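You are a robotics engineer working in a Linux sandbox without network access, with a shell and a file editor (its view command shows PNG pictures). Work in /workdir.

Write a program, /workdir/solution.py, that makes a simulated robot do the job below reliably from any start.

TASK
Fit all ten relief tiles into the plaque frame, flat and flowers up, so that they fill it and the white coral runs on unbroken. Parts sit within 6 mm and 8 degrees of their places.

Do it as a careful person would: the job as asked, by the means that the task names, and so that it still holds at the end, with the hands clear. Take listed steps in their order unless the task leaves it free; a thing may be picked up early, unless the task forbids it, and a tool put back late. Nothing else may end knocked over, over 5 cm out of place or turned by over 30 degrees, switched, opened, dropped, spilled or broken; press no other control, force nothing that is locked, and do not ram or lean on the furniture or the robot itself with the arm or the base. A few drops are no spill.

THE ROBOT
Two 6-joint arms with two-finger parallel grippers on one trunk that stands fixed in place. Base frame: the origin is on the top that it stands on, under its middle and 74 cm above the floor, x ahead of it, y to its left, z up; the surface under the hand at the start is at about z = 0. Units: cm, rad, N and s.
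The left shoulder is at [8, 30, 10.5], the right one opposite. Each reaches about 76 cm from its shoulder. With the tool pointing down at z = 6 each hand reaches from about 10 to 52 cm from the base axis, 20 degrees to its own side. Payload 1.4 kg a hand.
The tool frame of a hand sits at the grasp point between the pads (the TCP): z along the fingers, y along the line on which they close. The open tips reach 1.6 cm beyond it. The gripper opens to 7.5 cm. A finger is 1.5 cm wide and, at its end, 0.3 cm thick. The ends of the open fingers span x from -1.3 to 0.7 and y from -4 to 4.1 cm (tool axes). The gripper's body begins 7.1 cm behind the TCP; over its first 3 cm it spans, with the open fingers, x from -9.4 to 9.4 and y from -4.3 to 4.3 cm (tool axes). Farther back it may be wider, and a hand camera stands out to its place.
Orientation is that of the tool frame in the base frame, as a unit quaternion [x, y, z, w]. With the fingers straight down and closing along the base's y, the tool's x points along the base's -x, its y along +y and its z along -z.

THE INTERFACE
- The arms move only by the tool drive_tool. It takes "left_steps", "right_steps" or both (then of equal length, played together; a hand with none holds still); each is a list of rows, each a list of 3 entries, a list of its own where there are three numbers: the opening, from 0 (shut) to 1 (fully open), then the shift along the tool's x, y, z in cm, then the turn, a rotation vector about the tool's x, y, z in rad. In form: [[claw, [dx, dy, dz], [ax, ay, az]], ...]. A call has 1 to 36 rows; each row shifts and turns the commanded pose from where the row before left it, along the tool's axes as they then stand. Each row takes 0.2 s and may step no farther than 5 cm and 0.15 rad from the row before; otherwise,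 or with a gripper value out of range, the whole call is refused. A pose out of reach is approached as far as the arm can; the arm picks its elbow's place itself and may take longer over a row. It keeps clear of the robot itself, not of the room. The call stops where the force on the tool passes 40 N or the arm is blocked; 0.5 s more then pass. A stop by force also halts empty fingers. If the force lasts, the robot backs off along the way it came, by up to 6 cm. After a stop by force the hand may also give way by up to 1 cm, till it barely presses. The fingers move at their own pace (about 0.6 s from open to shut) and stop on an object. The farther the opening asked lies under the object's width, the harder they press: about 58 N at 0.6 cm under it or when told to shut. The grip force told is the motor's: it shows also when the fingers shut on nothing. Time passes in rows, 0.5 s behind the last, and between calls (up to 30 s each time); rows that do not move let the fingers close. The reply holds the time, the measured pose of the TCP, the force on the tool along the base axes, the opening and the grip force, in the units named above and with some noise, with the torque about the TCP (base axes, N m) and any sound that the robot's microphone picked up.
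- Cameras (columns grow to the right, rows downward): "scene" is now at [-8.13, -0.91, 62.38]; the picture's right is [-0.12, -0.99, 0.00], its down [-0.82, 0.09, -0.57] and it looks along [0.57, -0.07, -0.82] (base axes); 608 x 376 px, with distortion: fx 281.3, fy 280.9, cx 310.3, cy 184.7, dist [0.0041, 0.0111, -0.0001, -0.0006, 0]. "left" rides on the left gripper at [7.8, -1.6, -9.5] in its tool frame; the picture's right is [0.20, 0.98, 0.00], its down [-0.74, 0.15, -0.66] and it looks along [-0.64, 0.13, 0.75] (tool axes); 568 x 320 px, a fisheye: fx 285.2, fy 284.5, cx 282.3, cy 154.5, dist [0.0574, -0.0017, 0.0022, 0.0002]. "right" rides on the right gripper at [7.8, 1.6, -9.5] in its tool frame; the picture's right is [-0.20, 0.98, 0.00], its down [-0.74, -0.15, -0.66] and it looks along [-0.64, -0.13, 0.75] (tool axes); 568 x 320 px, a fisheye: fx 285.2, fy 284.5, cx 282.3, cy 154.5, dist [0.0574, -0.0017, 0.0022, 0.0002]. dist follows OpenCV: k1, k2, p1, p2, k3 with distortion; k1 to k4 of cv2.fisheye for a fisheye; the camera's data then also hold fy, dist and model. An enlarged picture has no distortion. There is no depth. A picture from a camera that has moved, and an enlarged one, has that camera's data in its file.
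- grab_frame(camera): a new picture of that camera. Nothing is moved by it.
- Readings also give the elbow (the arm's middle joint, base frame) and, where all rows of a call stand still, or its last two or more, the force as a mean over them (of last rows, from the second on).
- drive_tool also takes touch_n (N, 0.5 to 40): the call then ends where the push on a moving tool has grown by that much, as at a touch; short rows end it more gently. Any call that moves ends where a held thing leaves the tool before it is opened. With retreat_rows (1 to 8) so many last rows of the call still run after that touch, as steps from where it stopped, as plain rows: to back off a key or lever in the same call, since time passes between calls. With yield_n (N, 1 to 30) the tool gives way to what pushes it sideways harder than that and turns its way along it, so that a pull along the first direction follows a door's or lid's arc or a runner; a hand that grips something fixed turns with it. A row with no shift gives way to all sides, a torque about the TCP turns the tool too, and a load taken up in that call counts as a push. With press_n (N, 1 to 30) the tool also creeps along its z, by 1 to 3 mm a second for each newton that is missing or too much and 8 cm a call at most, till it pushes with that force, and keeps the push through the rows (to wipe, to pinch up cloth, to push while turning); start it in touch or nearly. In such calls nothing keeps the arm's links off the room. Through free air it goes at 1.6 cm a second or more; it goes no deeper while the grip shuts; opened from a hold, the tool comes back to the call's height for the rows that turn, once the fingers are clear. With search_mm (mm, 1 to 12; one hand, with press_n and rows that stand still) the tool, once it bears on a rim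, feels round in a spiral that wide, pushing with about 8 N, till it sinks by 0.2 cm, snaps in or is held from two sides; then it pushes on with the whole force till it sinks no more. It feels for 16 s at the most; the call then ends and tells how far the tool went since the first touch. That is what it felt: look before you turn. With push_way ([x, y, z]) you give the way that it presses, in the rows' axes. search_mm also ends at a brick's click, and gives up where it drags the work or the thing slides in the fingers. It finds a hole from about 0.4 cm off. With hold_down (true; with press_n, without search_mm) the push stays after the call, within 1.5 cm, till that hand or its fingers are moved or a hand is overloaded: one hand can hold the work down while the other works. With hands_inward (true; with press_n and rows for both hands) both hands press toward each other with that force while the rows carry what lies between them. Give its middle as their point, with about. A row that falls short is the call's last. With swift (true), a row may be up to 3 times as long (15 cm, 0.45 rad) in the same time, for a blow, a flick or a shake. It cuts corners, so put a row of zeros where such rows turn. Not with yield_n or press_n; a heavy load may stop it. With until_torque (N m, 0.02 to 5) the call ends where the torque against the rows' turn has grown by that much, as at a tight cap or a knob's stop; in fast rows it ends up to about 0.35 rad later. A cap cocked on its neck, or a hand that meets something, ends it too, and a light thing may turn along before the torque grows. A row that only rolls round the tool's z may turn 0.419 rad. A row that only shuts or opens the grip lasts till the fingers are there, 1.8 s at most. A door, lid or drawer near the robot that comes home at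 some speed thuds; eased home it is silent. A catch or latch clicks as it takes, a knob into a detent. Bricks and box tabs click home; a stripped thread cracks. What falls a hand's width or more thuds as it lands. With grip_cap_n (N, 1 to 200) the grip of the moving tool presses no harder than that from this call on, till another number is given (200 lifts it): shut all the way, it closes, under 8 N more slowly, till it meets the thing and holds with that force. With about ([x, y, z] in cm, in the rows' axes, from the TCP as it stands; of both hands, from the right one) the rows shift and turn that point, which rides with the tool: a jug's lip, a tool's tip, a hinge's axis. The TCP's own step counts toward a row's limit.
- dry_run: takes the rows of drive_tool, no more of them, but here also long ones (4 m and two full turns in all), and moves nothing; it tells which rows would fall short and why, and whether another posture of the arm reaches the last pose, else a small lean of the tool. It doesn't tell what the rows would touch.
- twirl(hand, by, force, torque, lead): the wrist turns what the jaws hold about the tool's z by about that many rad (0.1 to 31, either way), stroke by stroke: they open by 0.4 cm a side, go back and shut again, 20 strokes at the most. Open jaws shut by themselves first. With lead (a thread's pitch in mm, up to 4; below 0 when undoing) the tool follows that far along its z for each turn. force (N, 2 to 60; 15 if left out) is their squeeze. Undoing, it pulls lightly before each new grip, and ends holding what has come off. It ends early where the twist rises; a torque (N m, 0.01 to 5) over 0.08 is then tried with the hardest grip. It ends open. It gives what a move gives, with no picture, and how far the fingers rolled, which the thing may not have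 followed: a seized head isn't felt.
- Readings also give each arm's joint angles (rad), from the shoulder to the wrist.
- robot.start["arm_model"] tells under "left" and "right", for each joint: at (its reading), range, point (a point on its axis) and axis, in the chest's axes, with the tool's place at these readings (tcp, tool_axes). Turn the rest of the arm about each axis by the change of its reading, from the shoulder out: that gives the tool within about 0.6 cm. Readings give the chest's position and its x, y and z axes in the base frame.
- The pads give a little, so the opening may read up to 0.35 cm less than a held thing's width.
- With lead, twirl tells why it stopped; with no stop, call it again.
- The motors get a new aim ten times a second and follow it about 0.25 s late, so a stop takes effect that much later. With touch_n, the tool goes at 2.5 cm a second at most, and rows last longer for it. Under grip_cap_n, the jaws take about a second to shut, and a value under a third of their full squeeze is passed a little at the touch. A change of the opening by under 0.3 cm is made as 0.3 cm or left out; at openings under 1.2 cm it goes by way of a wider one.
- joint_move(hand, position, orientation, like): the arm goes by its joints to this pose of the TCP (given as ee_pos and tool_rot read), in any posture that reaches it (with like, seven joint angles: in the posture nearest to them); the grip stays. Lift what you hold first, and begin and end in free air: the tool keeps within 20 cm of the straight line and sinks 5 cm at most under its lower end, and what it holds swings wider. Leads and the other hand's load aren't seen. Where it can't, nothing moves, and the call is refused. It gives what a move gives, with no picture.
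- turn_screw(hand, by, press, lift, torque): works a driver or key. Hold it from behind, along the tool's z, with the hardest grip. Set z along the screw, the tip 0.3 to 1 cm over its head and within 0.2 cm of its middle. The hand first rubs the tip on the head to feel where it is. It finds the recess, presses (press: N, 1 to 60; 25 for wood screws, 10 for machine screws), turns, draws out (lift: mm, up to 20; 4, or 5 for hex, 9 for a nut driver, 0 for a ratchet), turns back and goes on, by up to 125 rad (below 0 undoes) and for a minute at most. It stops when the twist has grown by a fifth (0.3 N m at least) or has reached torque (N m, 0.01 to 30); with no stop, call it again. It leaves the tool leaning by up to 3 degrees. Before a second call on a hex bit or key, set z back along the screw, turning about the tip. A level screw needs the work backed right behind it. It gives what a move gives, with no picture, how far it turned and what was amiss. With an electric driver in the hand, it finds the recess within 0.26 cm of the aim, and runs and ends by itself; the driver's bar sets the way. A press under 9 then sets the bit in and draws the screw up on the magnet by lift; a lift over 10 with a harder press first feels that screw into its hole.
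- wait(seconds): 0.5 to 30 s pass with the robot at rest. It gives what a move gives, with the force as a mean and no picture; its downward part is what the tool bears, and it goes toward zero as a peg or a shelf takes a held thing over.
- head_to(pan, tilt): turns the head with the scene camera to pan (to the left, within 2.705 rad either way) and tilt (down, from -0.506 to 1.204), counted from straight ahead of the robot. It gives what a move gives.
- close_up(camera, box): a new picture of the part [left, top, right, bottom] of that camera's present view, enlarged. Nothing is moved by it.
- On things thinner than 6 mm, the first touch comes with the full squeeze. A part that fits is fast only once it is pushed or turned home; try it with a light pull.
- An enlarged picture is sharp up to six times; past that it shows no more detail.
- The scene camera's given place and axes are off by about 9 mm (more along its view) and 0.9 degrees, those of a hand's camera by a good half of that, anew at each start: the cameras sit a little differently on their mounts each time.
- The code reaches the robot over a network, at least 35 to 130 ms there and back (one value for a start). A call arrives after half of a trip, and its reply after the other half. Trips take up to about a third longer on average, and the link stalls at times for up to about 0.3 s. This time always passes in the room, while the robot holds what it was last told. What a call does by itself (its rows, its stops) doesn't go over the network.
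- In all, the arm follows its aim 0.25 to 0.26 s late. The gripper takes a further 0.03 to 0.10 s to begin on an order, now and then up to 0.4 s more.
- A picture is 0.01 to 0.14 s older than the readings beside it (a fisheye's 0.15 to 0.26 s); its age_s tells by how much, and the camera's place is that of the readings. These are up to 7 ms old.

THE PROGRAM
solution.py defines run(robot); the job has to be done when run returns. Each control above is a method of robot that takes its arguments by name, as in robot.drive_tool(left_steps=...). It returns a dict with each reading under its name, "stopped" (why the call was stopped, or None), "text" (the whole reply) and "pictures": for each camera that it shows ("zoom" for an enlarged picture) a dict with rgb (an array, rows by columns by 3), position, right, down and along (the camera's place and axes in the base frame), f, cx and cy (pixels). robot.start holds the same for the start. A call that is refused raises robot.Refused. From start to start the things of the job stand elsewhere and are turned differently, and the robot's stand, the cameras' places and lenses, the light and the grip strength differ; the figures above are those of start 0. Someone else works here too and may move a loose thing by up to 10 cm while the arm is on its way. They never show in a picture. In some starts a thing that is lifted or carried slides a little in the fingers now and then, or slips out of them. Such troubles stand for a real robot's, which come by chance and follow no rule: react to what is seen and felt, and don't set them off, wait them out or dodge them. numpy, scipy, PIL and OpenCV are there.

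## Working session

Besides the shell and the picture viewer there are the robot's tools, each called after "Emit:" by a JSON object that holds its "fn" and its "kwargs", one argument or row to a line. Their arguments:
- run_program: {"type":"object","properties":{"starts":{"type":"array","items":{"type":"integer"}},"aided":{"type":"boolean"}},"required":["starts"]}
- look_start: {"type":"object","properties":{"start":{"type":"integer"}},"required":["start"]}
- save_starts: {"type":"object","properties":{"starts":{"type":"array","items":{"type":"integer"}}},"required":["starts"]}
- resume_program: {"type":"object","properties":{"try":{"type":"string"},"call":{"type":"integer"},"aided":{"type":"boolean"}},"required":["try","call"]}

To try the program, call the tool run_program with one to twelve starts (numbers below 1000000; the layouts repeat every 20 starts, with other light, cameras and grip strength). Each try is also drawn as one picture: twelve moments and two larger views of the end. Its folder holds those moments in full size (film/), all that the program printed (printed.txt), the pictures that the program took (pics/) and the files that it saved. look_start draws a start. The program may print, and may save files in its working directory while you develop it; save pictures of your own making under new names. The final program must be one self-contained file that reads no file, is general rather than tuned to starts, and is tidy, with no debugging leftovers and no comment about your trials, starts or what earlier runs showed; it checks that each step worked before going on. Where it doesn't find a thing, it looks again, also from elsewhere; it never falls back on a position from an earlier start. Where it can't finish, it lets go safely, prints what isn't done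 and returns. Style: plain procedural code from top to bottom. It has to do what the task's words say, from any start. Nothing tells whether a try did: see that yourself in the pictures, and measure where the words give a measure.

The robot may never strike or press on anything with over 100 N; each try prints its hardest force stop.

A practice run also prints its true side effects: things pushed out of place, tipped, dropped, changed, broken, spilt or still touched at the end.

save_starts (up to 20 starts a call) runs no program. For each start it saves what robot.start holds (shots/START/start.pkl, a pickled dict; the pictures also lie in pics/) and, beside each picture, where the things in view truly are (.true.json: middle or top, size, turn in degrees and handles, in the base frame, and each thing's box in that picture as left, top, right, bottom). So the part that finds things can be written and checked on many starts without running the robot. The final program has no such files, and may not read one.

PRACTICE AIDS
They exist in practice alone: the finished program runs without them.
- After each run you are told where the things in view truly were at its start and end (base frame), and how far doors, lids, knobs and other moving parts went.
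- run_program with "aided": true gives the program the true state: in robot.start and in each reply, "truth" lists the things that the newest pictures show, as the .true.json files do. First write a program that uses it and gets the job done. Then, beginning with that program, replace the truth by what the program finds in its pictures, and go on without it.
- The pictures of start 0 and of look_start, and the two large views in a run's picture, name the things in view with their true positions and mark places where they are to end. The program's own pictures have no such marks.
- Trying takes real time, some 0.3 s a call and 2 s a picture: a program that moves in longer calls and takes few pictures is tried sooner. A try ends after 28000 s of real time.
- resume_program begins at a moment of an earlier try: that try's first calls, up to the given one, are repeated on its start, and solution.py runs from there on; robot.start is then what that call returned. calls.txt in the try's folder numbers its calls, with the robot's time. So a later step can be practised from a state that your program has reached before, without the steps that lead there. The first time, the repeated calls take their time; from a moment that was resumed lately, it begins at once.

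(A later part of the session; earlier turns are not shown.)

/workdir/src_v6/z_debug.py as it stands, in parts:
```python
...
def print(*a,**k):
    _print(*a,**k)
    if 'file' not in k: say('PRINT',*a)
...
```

Emit:
{"fn": "run_program", "kwargs": {
  "starts": [41,43,47,49,52,53,57,61,63,64,66,74]
}}

```text
start 41: the program ran to its end; ended at 802 s after 596 calls; force stops 0; side effects: none; picture: runs/023_start41/film.png
truly, at the start (base frame, cm): plaque frame middle [35.0, 6.0, 1.2], turned -90.0 degrees; relief tile middle [19.8, 46.9, 2.4], turned 109.0 degrees; relief tile middle [23.8, 29.1, 2.2], turned -114.0 degrees; relief tile middle [37.0, 35.0, 2.4], turned -65.0 degrees; relief tile middle [39.7, 48.7, 2.1], turned -144.0 degrees; relief tile middle [55.1, 25.7, 2.0], turned 102.0 degrees; relief tile middle [22.2, -17.5, 2.2], turned 43.0 degrees; relief tile middle [24.4, -40.0, 2.1], turned 3.0 degrees; relief tile middle [34.2, -27.2, 2.4], turned -130.0 degrees; relief tile middle [56.1, -16.6, 1.7], turned 41.0 degrees; relief tile middle [49.2, -40.5, 1.7], turned 54.0 degrees; second tile board middle [35.7, -25.1, 0.5], turned -87.0 degrees; tile board middle [36.0, 36.0, 0.5], turned -90.0 degrees
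truly, at the end (base frame, cm): plaque frame middle [35.0, 6.0, 1.2], turned -90.0 degrees; relief tile middle [30.2, 2.0, 2.6], turned -90.0 degrees; relief tile middle [39.5, 15.2, 2.4], turned -90.0 degrees; relief tile middle [33.6, 6.7, 2.6], turned -90.0 degrees; relief tile middle [30.9, -3.5, 2.4], turned -90.0 degrees; relief tile middle [38.4, 10.6, 2.6], turned -90.0 degrees; relief tile middle [29.5, 9.8, 2.4], turned -90.0 degrees; relief tile middle [39.2, -3.8, 2.6], turned -90.0 degrees; relief tile middle [31.3, 14.5, 2.6], turned -90.0 degrees; relief tile middle [40.5, 5.4, 2.6], turned -89.0 degrees; relief tile middle [38.6, 1.3, 2.4], turned -89.0 degrees
All ten tiles lie flat in their places.

start 43: the program ran to its end; ended at 774 s after 584 calls; force stops 0; side effects: none; picture: runs/023_start43/film.png
truly, at the start (base frame, cm): plaque frame middle [35.0, 6.0, 1.2], turned -90.0 degrees; relief tile middle [23.3, 43.9, 2.4], turned -6.0 degrees; relief tile middle [23.8, 29.1, 2.2], turned -114.0 degrees; relief tile middle [37.0, 35.0, 2.4], turned -65.0 degrees; relief tile middle [36.1, 53.2, 1.2], turned 101.0 degrees; relief tile middle [54.0, 28.6, 2.1], turned -178.0 degrees; relief tile middle [20.6, -17.9, 2.2], turned 44.0 degrees; relief tile middle [18.8, -36.0, 2.4], turned -96.0 degrees; relief tile middle [32.8, -27.3, 2.4], turned -128.0 degrees; relief tile middle [51.4, -20.5, 2.0], turned 112.0 degrees; relief tile middle [49.2, -39.3, 1.8], turned -15.0 degrees; second tile board middle [34.3, -25.2, 0.5], turned -86.0 degrees; tile board middle [36.0, 36.0, 0.5], turned -90.0 degrees
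truly, at the end (base frame, cm): plaque frame middle [35.0, 6.0, 1.2], turned -90.0 degrees; relief tile middle [30.2, 2.0, 2.6], turned -90.0 degrees; relief tile middle [39.5, 15.2, 2.4], turned -90.0 degrees; relief tile middle [33.5, 6.6, 2.6], turned -90.0 degrees; relief tile middle [31.0, -3.6, 2.4], turned -89.0 degrees; relief tile middle [38.6, 10.6, 2.6], turned -90.0 degrees; relief tile middle [29.5, 9.9, 2.4], turned -90.0 degrees; relief tile middle [39.1, -3.7, 2.6], turned -89.0 degrees; relief tile middle [31.3, 14.5, 2.6], turned -90.0 degrees; relief tile middle [40.6, 5.2, 2.6], turned -90.0 degrees; relief tile middle [38.5, 1.2, 2.4], turned -90.0 degrees
All ten tiles lie flat in their places.

start 47: the program ran to its end; ended at 741 s after 576 calls; force stops 0; side effects: none; picture: runs/023_start47/film.png
truly, at the start (base frame, cm): plaque frame middle [35.0, -4.0, 1.2], turned -90.0 degrees; relief tile middle [23.1, 35.9, 2.4], turned 122.0 degrees; relief tile middle [23.8, 19.1, 2.2], turned -114.0 degrees; relief tile middle [37.0, 25.0, 2.4], turned -65.0 degrees; relief tile middle [35.9, 41.2, 1.6], turned -97.0 degrees; relief tile middle [54.6, 15.1, 2.1], turned 113.0 degrees; relief tile middle [23.5, -27.0, 2.2], turned 41.0 degrees; relief tile middle [16.1, -45.5, 1.4], turned -103.0 degrees; relief tile middle [35.1, -37.0, 2.4], turned -131.0 degrees; relief tile middle [52.9, -13.7, 1.4], turned -103.0 degrees; relief tile middle [57.2, -41.6, 1.6], turned -109.0 degrees; tile board middle [36.0, 26.0, 0.5], turned -90.0 degrees; second tile board middle [36.7, -35.0, 0.5], turned -89.0 degrees
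truly, at the end (base frame, cm): plaque frame middle [35.0, -4.0, 1.2], turned -90.0 degrees; relief tile middle [30.2, -8.0, 2.6], turned -90.0 degrees; relief tile middle [39.5, 5.2, 2.4], turned -90.0 degrees; relief tile middle [33.7, -3.3, 2.6], turned -90.0 degrees; relief tile middle [31.0, -13.4, 2.4], turned -90.0 degrees; relief tile middle [38.5, 0.6, 2.6], turned -90.0 degrees; relief tile middle [29.6, -0.1, 2.4], turned -90.0 degrees; relief tile middle [39.1, -13.6, 2.6], turned -90.0 degrees; relief tile middle [31.3, 4.6, 2.6], turned -90.0 degrees; relief tile middle [40.6, -4.6, 2.6], turned -90.0 degrees; relief tile middle [38.6, -8.7, 2.4], turned -90.0 degrees
All ten tiles lie flat in their places.

start 49: the program ran to its end; ended at 693 s after 583 calls; force stops 0; side effects: none; picture: runs/023_start49/film.png
truly, at the start (base frame, cm): plaque frame middle [30.0, 11.0, 1.2], turned -90.0 degrees; relief tile middle [19.3, 51.1, 2.4], turned -107.0 degrees; relief tile middle [19.5, 36.8, 2.2], turned -118.0 degrees; relief tile middle [33.0, 41.9, 2.4], turned -68.0 degrees; relief tile middle [45.1, 53.5, 2.2], turned 152.0 degrees; relief tile middle [51.9, 24.0, 1.4], turned 177.0 degrees; relief tile middle [16.5, -11.7, 2.2], turned 38.0 degrees; relief tile middle [39.4, -26.1, 2.4], turned 6.0 degrees; relief tile middle [27.6, -22.2, 2.4], turned -134.0 degrees; relief tile middle [49.3, -16.4, 1.4], turned -120.0 degrees; relief tile middle [31.6, -36.2, 1.2], turned -90.0 degrees; second tile board middle [29.3, -20.3, 0.5], turned -91.0 degrees; tile board middle [32.1, 43.0, 0.5], turned -93.0 degrees
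truly, at the end (base frame, cm): plaque frame middle [30.0, 11.0, 1.2], turned -90.0 degrees; relief tile middle [25.2, 6.9, 2.6], turned -90.0 degrees; relief tile middle [34.4, 20.1, 2.4], turned -90.0 degrees; relief tile middle [28.5, 11.6, 2.6], turned -89.0 degrees; relief tile middle [26.0, 1.5, 2.4], turned -90.0 degrees; relief tile middle [33.5, 15.7, 2.6], turned -90.0 degrees; relief tile middle [24.5, 14.9, 2.4], turned -89.0 degrees; relief tile middle [34.2, 1.3, 2.6], turned -89.0 degrees; relief tile middle [26.3, 19.6, 2.6], turned -90.0 degrees; relief tile middle [35.5, 10.4, 2.6], turned -89.0 degrees; relief tile middle [33.5, 6.2, 2.4], turned -89.0 degrees
All ten tiles lie flat in their places.

start 52: the program ran to its end; ended at 727 s after 571 calls; force stops 0; side effects: none; picture: runs/023_start52/film.png
truly, at the start (base frame, cm): plaque frame middle [35.0, 11.0, 1.2], turned -90.0 degrees; relief tile middle [17.2, 49.6, 1.9], turned 90.0 degrees; relief tile middle [23.8, 34.1, 2.2], turned -114.0 degrees; relief tile middle [37.0, 40.0, 2.4], turned -65.0 degrees; relief tile middle [56.5, 36.9, 1.2], turned 64.0 degrees; relief tile middle [54.8, 23.5, 1.4], turned -128.0 degrees; relief tile middle [23.0, -10.7, 2.2], turned 40.0 degrees; relief tile middle [30.8, -35.2, 1.7], turned 59.0 degrees; relief tile middle [34.4, -21.0, 2.4], turned -133.0 degrees; relief tile middle [56.8, -18.5, 1.7], turned 139.0 degrees; relief tile middle [52.1, -32.6, 2.0], turned -155.0 degrees; second tile board middle [36.0, -19.0, 0.5], turned -90.0 degrees; tile board middle [36.0, 41.0, 0.5], turned -90.0 degrees
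truly, at the end (base frame, cm): plaque frame middle [35.0, 11.0, 1.2], turned -90.0 degrees; relief tile middle [30.2, 7.0, 2.6], turned -90.0 degrees; relief tile middle [39.5, 20.2, 2.4], turned -90.0 degrees; relief tile middle [33.6, 11.6, 2.6], turned -90.0 degrees; relief tile middle [31.0, 1.5, 2.4], turned -90.0 degrees; relief tile middle [38.5, 15.7, 2.6], turned -91.0 degrees; relief tile middle [29.5, 14.8, 2.4], turned -90.0 degrees; relief tile middle [39.1, 1.2, 2.6], turned -90.0 degrees; relief tile middle [31.4, 19.6, 2.6], turned -90.0 degrees; relief tile middle [40.6, 10.3, 2.6], turned -90.0 degrees; relief tile middle [38.7, 6.2, 2.4], turned -90.0 degrees
All ten tiles lie flat in their places.

start 53: the program ran to its end; ended at 775 s after 591 calls; force stops 0; side effects: none; picture: runs/023_start53/film.png
truly, at the start (base frame, cm): plaque frame middle [35.0, 6.0, 1.2], turned -90.0 degrees; relief tile middle [24.9, 47.2, 2.4], turned 30.0 degrees; relief tile middle [23.3, 32.3, 2.2], turned -118.0 degrees; relief tile middle [36.8, 37.4, 2.4], turned -68.0 degrees; relief tile middle [47.6, 53.8, 1.7], turned 7.0 degrees; relief tile middle [55.6, 29.8, 1.4], turned 179.0 degrees; relief tile middle [23.0, -17.0, 2.2], turned 39.0 degrees; relief tile middle [18.6, -32.3, 2.1], turned -73.0 degrees; relief tile middle [34.4, -27.3, 2.4], turned -133.0 degrees; relief tile middle [55.9, 10.2, 1.4], turned 113.0 degrees; relief tile middle [54.2, -36.2, 1.9], turned -89.0 degrees; second tile board middle [36.0, -25.3, 0.5], turned -90.0 degrees; tile board middle [35.9, 38.5, 0.5], turned -93.0 degrees
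truly, at the end (base frame, cm): plaque frame middle [35.0, 6.0, 1.2], turned -90.0 degrees; relief tile middle [30.2, 2.0, 2.6], turned -90.0 degrees; relief tile middle [39.5, 15.2, 2.4], turned -90.0 degrees; relief tile middle [33.6, 6.7, 2.6], turned -90.0 degrees; relief tile middle [30.9, -3.3, 2.4], turned -89.0 degrees; relief tile middle [38.6, 10.5, 2.6], turned -90.0 degrees; relief tile middle [29.5, 10.0, 2.4], turned -90.0 degrees; relief tile middle [39.1, -3.6, 2.6], turned -90.0 degrees; relief tile middle [31.3, 14.6, 2.6], turned -90.0 degrees; relief tile middle [40.6, 5.3, 2.6], turned -90.0 degrees; relief tile middle [38.5, 1.2, 2.4], turned -90.0 degrees
All ten tiles lie flat in their places.

start 57: the program ran to its end; ended at 728 s after 565 calls; force stops 0; side effects: none; picture: runs/023_start57/film.png
truly, at the start (base frame, cm): plaque frame middle [35.0, -4.0, 1.2], turned -90.0 degrees; relief tile middle [20.8, 36.6, 2.4], turned 105.0 degrees; relief tile middle [24.2, 21.1, 2.2], turned -116.0 degrees; relief tile middle [37.6, 26.6, 2.4], turned -67.0 degrees; relief tile middle [43.4, 43.1, 1.2], turned 101.0 degrees; relief tile middle [54.3, 12.7, 1.4], turned -34.0 degrees; relief tile middle [23.0, -25.7, 2.2], turned 40.0 degrees; relief tile middle [34.9, -50.6, 1.4], turned 175.0 degrees; relief tile middle [34.4, -36.0, 2.4], turned -133.0 degrees; relief tile middle [55.6, -2.7, 1.4], turned 50.0 degrees; relief tile middle [54.9, -20.9, 1.8], turned -23.0 degrees; tile board middle [36.6, 27.7, 0.5], turned -91.0 degrees; second tile board middle [36.0, -34.0, 0.5], turned -90.0 degrees
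truly, at the end (base frame, cm): plaque frame middle [35.0, -4.0, 1.2], turned -90.0 degrees; relief tile middle [30.2, -8.0, 2.6], turned -90.0 degrees; relief tile middle [39.5, 5.2, 2.4], turned -90.0 degrees; relief tile middle [33.6, -3.4, 2.6], turned -90.0 degrees; relief tile middle [31.0, -13.4, 2.4], turned -90.0 degrees; relief tile middle [38.5, 0.5, 2.6], turned -90.0 degrees; relief tile middle [29.5, -0.2, 2.4], turned -90.0 degrees; relief tile middle [39.1, -13.7, 2.6], turned -90.0 degrees; relief tile middle [31.3, 4.6, 2.6], turned -90.0 degrees; relief tile middle [40.6, -4.7, 2.6], turned -90.0 degrees; relief tile middle [38.6, -8.8, 2.4], turned -90.0 degrees
All ten tiles lie flat in their places.

start 61: the program ran to its end; ended at 795 s after 604 calls; force stops 0; side effects: none; picture: runs/023_start61/film.png
truly, at the start (base frame, cm): plaque frame middle [35.0, 6.0, 1.2], turned -90.0 degrees; relief tile middle [19.8, 46.9, 2.4], turned 109.0 degrees; relief tile middle [23.8, 29.1, 2.2], turned -114.0 degrees; relief tile middle [37.0, 35.0, 2.4], turned -65.0 degrees; relief tile middle [39.7, 48.7, 2.1], turned -144.0 degrees; relief tile middle [55.1, 25.7, 2.0], turned 102.0 degrees; relief tile middle [22.2, -17.5, 2.2], turned 43.0 degrees; relief tile middle [24.4, -40.0, 2.1], turned 3.0 degrees; relief tile middle [34.2, -27.2, 2.4], turned -130.0 degrees; relief tile middle [56.1, -16.6, 1.7], turned 41.0 degrees; relief tile middle [49.2, -40.5, 1.7], turned 54.0 degrees; second tile board middle [35.7, -25.1, 0.5], turned -87.0 degrees; tile board middle [36.0, 36.0, 0.5], turned -90.0 degrees
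truly, at the end (base frame, cm): plaque frame middle [35.0, 6.0, 1.2], turned -90.0 degrees; relief tile middle [30.3, 2.0, 2.6], turned -90.0 degrees; relief tile middle [39.5, 15.1, 2.4], turned -90.0 degrees; relief tile middle [33.6, 6.7, 2.6], turned -90.0 degrees; relief tile middle [30.9, -3.5, 2.4], turned -90.0 degrees; relief tile middle [38.5, 10.6, 2.6], turned -90.0 degrees; relief tile middle [29.5, 9.8, 2.4], turned -90.0 degrees; relief tile middle [39.1, -3.8, 2.6], turned -90.0 degrees; relief tile middle [31.3, 14.6, 2.6], turned -90.0 degrees; relief tile middle [40.6, 5.4, 2.6], turned -90.0 degrees; relief tile middle [38.6, 1.3, 2.4], turned -90.0 degrees
Tile 8: the tile has been moved.
All ten tiles lie flat in their places.

start 63: the program ran to its end; ended at 787 s after 585 calls; force stops 0; side effects: none; picture: runs/023_start63/film.png
truly, at the start (base frame, cm): plaque frame middle [35.0, 6.0, 1.2], turned -90.0 degrees; relief tile middle [23.3, 43.9, 2.4], turned -6.0 degrees; relief tile middle [23.8, 29.1, 2.2], turned -114.0 degrees; relief tile middle [37.0, 35.0, 2.4], turned -65.0 degrees; relief tile middle [36.1, 53.2, 1.2], turned 101.0 degrees; relief tile middle [54.0, 28.6, 2.1], turned -178.0 degrees; relief tile middle [20.6, -17.9, 2.2], turned 44.0 degrees; relief tile middle [18.8, -36.0, 2.4], turned -96.0 degrees; relief tile middle [32.8, -27.3, 2.4], turned -128.0 degrees; relief tile middle [51.4, -20.5, 2.0], turned 112.0 degrees; relief tile middle [49.2, -39.3, 1.8], turned -15.0 degrees; second tile board middle [34.3, -25.2, 0.5], turned -86.0 degrees; tile board middle [36.0, 36.0, 0.5], turned -90.0 degrees
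truly, at the end (base frame, cm): plaque frame middle [35.0, 6.0, 1.2], turned -90.0 degrees; relief tile middle [30.2, 2.0, 2.6], turned -90.0 degrees; relief tile middle [39.6, 15.1, 2.4], turned -90.0 degrees; relief tile middle [33.7, 6.6, 2.6], turned -90.0 degrees; relief tile middle [30.9, -3.4, 2.4], turned -90.0 degrees; relief tile middle [38.6, 10.6, 2.6], turned -90.0 degrees; relief tile middle [29.5, 9.9, 2.4], turned -90.0 degrees; relief tile middle [39.2, -3.8, 2.6], turned -90.0 degrees; relief tile middle [31.3, 14.5, 2.6], turned -90.0 degrees; relief tile middle [40.6, 5.3, 2.6], turned -90.0 degrees; relief tile middle [38.6, 1.2, 2.4], turned -90.0 degrees
Tile 1: the tile has been moved.
All ten tiles lie flat in their places.

start 64: the program ran to its end; ended at 697 s after 527 calls; force stops 0; side effects: none; picture: runs/023_start64/film.png
truly, at the start (base frame, cm): plaque frame middle [30.0, 11.0, 1.2], turned -90.0 degrees; relief tile middle [15.8, 52.4, 2.4], turned -111.0 degrees; relief tile middle [18.8, 34.1, 2.2], turned -114.0 degrees; relief tile middle [32.0, 40.0, 2.4], turned -65.0 degrees; relief tile middle [41.9, 55.1, 1.9], turned 170.0 degrees; relief tile middle [51.9, 26.1, 1.4], turned 10.0 degrees; relief tile middle [16.7, -12.1, 2.2], turned 39.0 degrees; relief tile middle [15.5, -22.3, 2.4], turned 80.0 degrees; relief tile middle [28.1, -22.4, 2.4], turned -133.0 degrees; relief tile middle [52.6, -21.9, 1.4], turned 89.0 degrees; relief tile middle [48.7, -6.2, 1.7], turned -52.0 degrees; second tile board middle [29.7, -20.4, 0.5], turned -90.0 degrees; tile board middle [31.0, 41.0, 0.5], turned -90.0 degrees
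truly, at the end (base frame, cm): plaque frame middle [30.0, 11.0, 1.2], turned -90.0 degrees; relief tile middle [25.2, 7.0, 2.6], turned -90.0 degrees; relief tile middle [34.6, 20.2, 2.4], turned -90.0 degrees; relief tile middle [28.6, 11.7, 2.6], turned -90.0 degrees; relief tile middle [26.0, 1.5, 2.4], turned -90.0 degrees; relief tile middle [33.5, 15.6, 2.6], turned -90.0 degrees; relief tile middle [24.6, 14.9, 2.4], turned -90.0 degrees; relief tile middle [34.1, 1.3, 2.6], turned -90.0 degrees; relief tile middle [26.3, 19.6, 2.6], turned -90.0 degrees; relief tile middle [35.6, 10.3, 2.6], turned -90.0 degrees; relief tile middle [33.6, 6.3, 2.4], turned -90.0 degrees
Tile 8: the tile does not lie flat in its place.
All ten tiles lie flat in their places.

start 66: the program ran to its end; ended at 834 s after 640 calls; force stops 0; side effects: none; picture: runs/023_start66/film.png
truly, at the start (base frame, cm): plaque frame middle [35.0, 16.0, 1.2], turned -90.0 degrees; relief tile middle [26.6, 54.2, 2.4], turned 82.0 degrees; relief tile middle [26.0, 41.2, 2.2], turned -111.0 degrees; relief tile middle [38.8, 47.8, 2.4], turned -62.0 degrees; relief tile middle [55.4, 51.5, 1.9], turned 37.0 degrees; relief tile middle [56.9, 24.1, 1.4], turned -90.0 degrees; relief tile middle [21.3, -7.2, 2.2], turned 40.0 degrees; relief tile middle [19.9, -24.0, 2.4], turned -69.0 degrees; relief tile middle [32.9, -17.3, 2.4], turned -132.0 degrees; relief tile middle [55.2, -9.0, 1.4], turned -154.0 degrees; relief tile middle [32.6, -30.8, 1.8], turned -7.0 degrees; second tile board middle [34.4, -15.3, 0.5], turned -89.0 degrees; tile board middle [37.8, 48.8, 0.5], turned -87.0 degrees
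truly, at the end (base frame, cm): plaque frame middle [35.0, 16.0, 1.2], turned -90.0 degrees; relief tile middle [30.3, 12.0, 2.6], turned -90.0 degrees; relief tile middle [39.5, 25.2, 2.4], turned -90.0 degrees; relief tile middle [33.6, 16.6, 2.6], turned -90.0 degrees; relief tile middle [30.9, 6.5, 2.4], turned -91.0 degrees; relief tile middle [38.6, 20.8, 2.6], turned -90.0 degrees; relief tile middle [29.5, 19.8, 2.4], turned -90.0 degrees; relief tile middle [39.2, 6.2, 2.6], turned -90.0 degrees; relief tile middle [31.4, 24.5, 2.6], turned -90.0 degrees; relief tile middle [40.6, 15.5, 2.6], turned -90.0 degrees; relief tile middle [38.7, 11.3, 2.4], turned -90.0 degrees
Tile 3: the tile is not where it was seen.
All ten tiles lie flat in their places.

start 74: the program ran to its end; ended at 848 s after 631 calls; force stops 0; side effects: none; picture: runs/023_start74/film.png
truly, at the start (base frame, cm): plaque frame middle [35.0, 6.0, 1.2], turned -90.0 degrees; relief tile middle [19.2, 45.8, 2.0], turned 59.0 degrees; relief tile middle [25.8, 29.8, 2.2], turned -111.0 degrees; relief tile middle [38.6, 36.5, 2.4], turned -62.0 degrees; relief tile middle [40.9, 50.6, 2.0], turned -132.0 degrees; relief tile middle [54.0, 12.5, 1.4], turned 54.0 degrees; relief tile middle [24.1, -27.7, 2.2], turned 77.0 degrees; relief tile middle [20.3, -39.1, 2.1], turned 103.0 degrees; relief tile middle [36.2, -26.6, 2.4], turned -131.0 degrees; relief tile middle [55.0, -25.8, 2.1], turned 160.0 degrees; relief tile middle [31.9, -40.8, 1.2], turned 92.0 degrees; second tile board middle [37.8, -24.6, 0.5], turned -88.0 degrees; tile board middle [37.6, 37.4, 0.5], turned -86.0 degrees
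truly, at the end (base frame, cm): plaque frame middle [35.0, 6.0, 1.2], turned -90.0 degrees; relief tile middle [30.2, 1.9, 2.6], turned -90.0 degrees; relief tile middle [39.5, 15.2, 2.4], turned -90.0 degrees; relief tile middle [33.8, 6.4, 2.6], turned -90.0 degrees; relief tile middle [31.2, -3.5, 2.4], turned -90.0 degrees; relief tile middle [38.4, 10.6, 2.6], turned -90.0 degrees; relief tile middle [29.5, 9.8, 2.4], turned -90.0 degrees; relief tile middle [39.2, -3.8, 2.6], turned -90.0 degrees; relief tile middle [31.3, 14.5, 2.6], turned -90.0 degrees; relief tile middle [40.6, 5.2, 2.6], turned -90.0 degrees; relief tile middle [38.7, 1.1, 2.4], turned -90.0 degrees
All ten tiles lie flat in their places.
```

```bash
cd /workdir && cmp solution.py final_v1.py && cmp solution.py main.py && echo "solution.py is the clean build" && ls runs/023_start64 && for s in 41 43 47 49 52 53 57 61 63 64 66 74; do echo "== $s"; cat runs/023_start$s/printed.txt; done; tail -3 runs/023_start64/calls.txt | cut -c1-200
```

```text
solution.py is the clean build
calls.txt
film
film.png
pics
printed.txt
solution.py
== 41
All ten tiles lie flat in their places.
== 43
All ten tiles lie flat in their places.
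== 47
All ten tiles lie flat in their places.
== 49
All ten tiles lie flat in their places.
== 52
All ten tiles lie flat in their places.
== 53
All ten tiles lie flat in their places.
== 57
All ten tiles lie flat in their places.
== 61
Tile 8: the tile has been moved.
All ten tiles lie flat in their places.
== 63
Tile 1: the tile has been moved.
All ten tiles lie flat in their places.
== 64
Tile 8: the tile does not lie flat in its place.
All ten tiles lie flat in their places.
== 66
Tile 3: the tile is not where it was seen.
All ten tiles lie flat in their places.
== 74
All ten tiles lie flat in their places.
525 696.4 s wait
526 696.5 s grab_frame
527 696.7 s close_up
```

View /workdir/runs/023_start64/film.png

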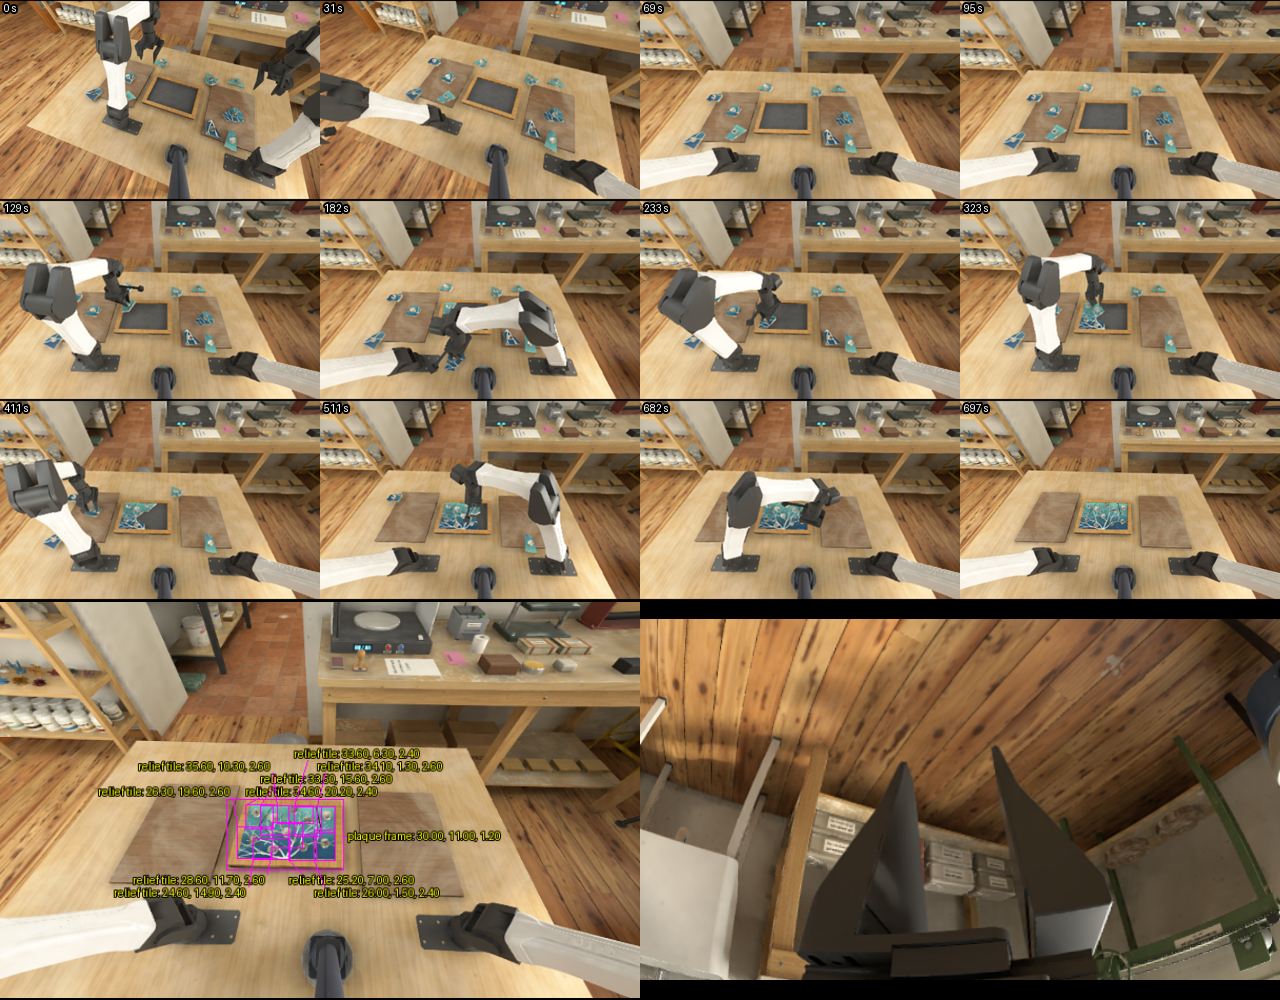

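```bash
cd /workdir && cat > /tmp/final_check.py <<'EOF'
import glob, numpy as np
from PIL import Image, ImageDraw
ref=np.array([(25.2,12.0),(34.5,25.2),(28.7,16.6),(26.0,6.4),(33.6,20.6),(24.5,19.8),(34.2,6.2),(26.3,24.5),(35.6,15.4),(33.6,11.2)])-(30,16)
ends={
41:((35,6),[30.2,2.0,39.5,15.2,33.6,6.7,30.9,-3.5,38.4,10.6,29.5,9.8,39.2,-3.8,31.3,14.5,40.5,5.4,38.6,1.3]),
43:((35,6),[30.2,2.0,39.5,15.2,33.5,6.6,31.0,-3.6,38.6,10.6,29.5,9.9,39.1,-3.7,31.3,14.5,40.6,5.2,38.5,1.2]),
47:((35,-4),[30.2,-8.0,39.5,5.2,33.7,-3.3,31.0,-13.4,38.5,0.6,29.6,-0.1,39.1,-13.6,31.3,4.6,40.6,-4.6,38.6,-8.7]),
49:((30,11),[25.2,6.9,34.4,20.1,28.5,11.6,26.0,1.5,33.5,15.7,24.5,14.9,34.2,1.3,26.3,19.6,35.5,10.4,33.5,6.2]),
52:((35,11),[30.2,7.0,39.5,20.2,33.6,11.6,31.0,1.5,38.5,15.7,29.5,14.8,39.1,1.2,31.4,19.6,40.6,10.3,38.7,6.2]),
53:((35,6),[30.2,2.0,39.5,15.2,33.6,6.7,30.9,-3.3,38.6,10.5,29.5,10.0,39.1,-3.6,31.3,14.6,40.6,5.3,38.5,1.2]),
57:((35,-4),[30.2,-8.0,39.5,5.2,33.6,-3.4,31.0,-13.4,38.5,0.5,29.5,-0.2,39.1,-13.7,31.3,4.6,40.6,-4.7,38.6,-8.8]),
61:((35,6),[30.3,2.0,39.5,15.1,33.6,6.7,30.9,-3.5,38.5,10.6,29.5,9.8,39.1,-3.8,31.3,14.6,40.6,5.4,38.6,1.3]),
63:((35,6),[30.2,2.0,39.6,15.1,33.7,6.6,30.9,-3.4,38.6,10.6,29.5,9.9,39.2,-3.8,31.3,14.5,40.6,5.3,38.6,1.2]),
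64:((30,11),[25.2,7.0,34.6,20.2,28.6,11.7,26.0,1.5,33.5,15.6,24.6,14.9,34.1,1.3,26.3,19.6,35.6,10.3,33.6,6.3]),
66:((35,16),[30.3,12.0,39.5,25.2,33.6,16.6,30.9,6.5,38.6,20.8,29.5,19.8,39.2,6.2,31.4,24.5,40.6,15.5,38.7,11.3]),
74:((35,6),[30.2,1.9,39.5,15.2,33.8,6.4,31.2,-3.5,38.4,10.6,29.5,9.8,39.2,-3.8,31.3,14.5,40.6,5.2,38.7,1.1])}
sheet=Image.new("RGB",(4*440,3*272))
for i,(s,(c,v)) in enumerate(ends.items()):
    d=np.linalg.norm(np.reshape(v,(10,2))-c-ref,axis=1)
    p=sorted(glob.glob(f"runs/023_start{s}/pics/*.png")+glob.glob(f"runs/023_start{s}/pics/*.jpg"))
    print(s,"worst mm",round(d.max()*10,1),len(p),p[-1].split("/")[-1])
    im=Image.open(p[-1]).convert("RGB").resize((440,272),Image.LANCZOS)
    ImageDraw.Draw(im).text((4,4),str(s),fill=(255,255,0))
    sheet.paste(im,(i%4*440,i//4*272))
sheet.save("pics/final_sheet.png")
EOF
python3 /tmp/final_check.py
```

```text
41 worst mm 2.0 308 641_zoom.png
43 worst mm 2.0 312 629_zoom.png
47 worst mm 2.2 304 620_zoom.png
49 worst mm 2.0 320 626_zoom.png
52 worst mm 1.4 311 615_zoom.png
53 worst mm 3.2 309 633_zoom.png
57 worst mm 2.0 290 607_zoom.png
61 worst mm 1.4 318 647_zoom.png
63 worst mm 2.2 308 631_zoom.png
64 worst mm 1.4 292 571_zoom.png
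66 worst mm 2.0 334 685_zoom.png
74 worst mm 2.2 330 677_zoom.png
```

View /workdir/pics/final_sheet.png

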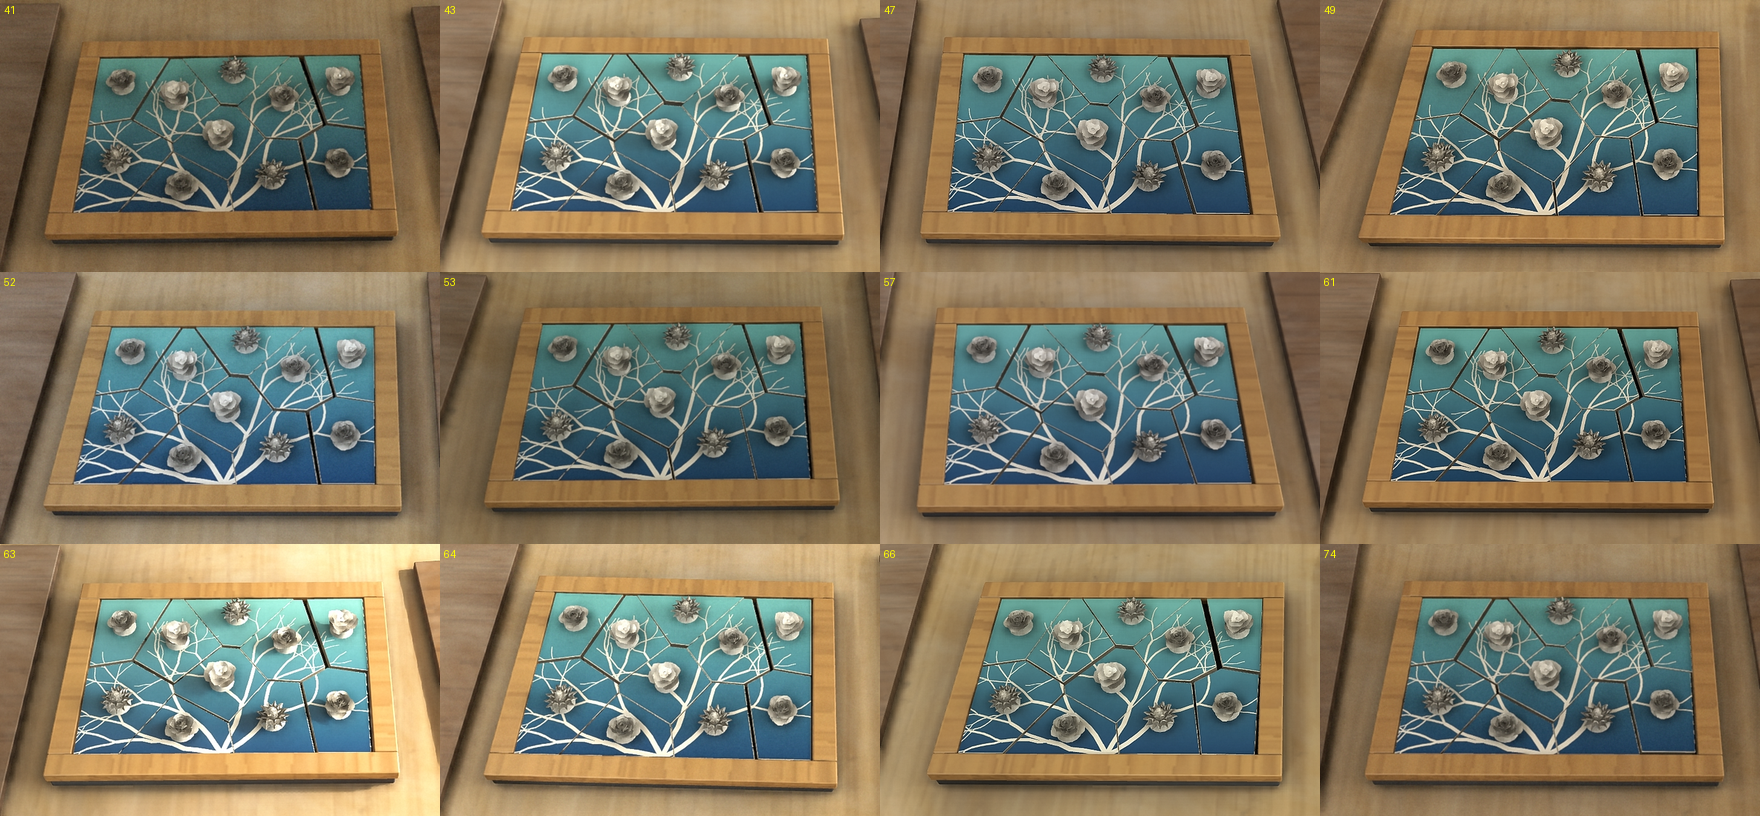

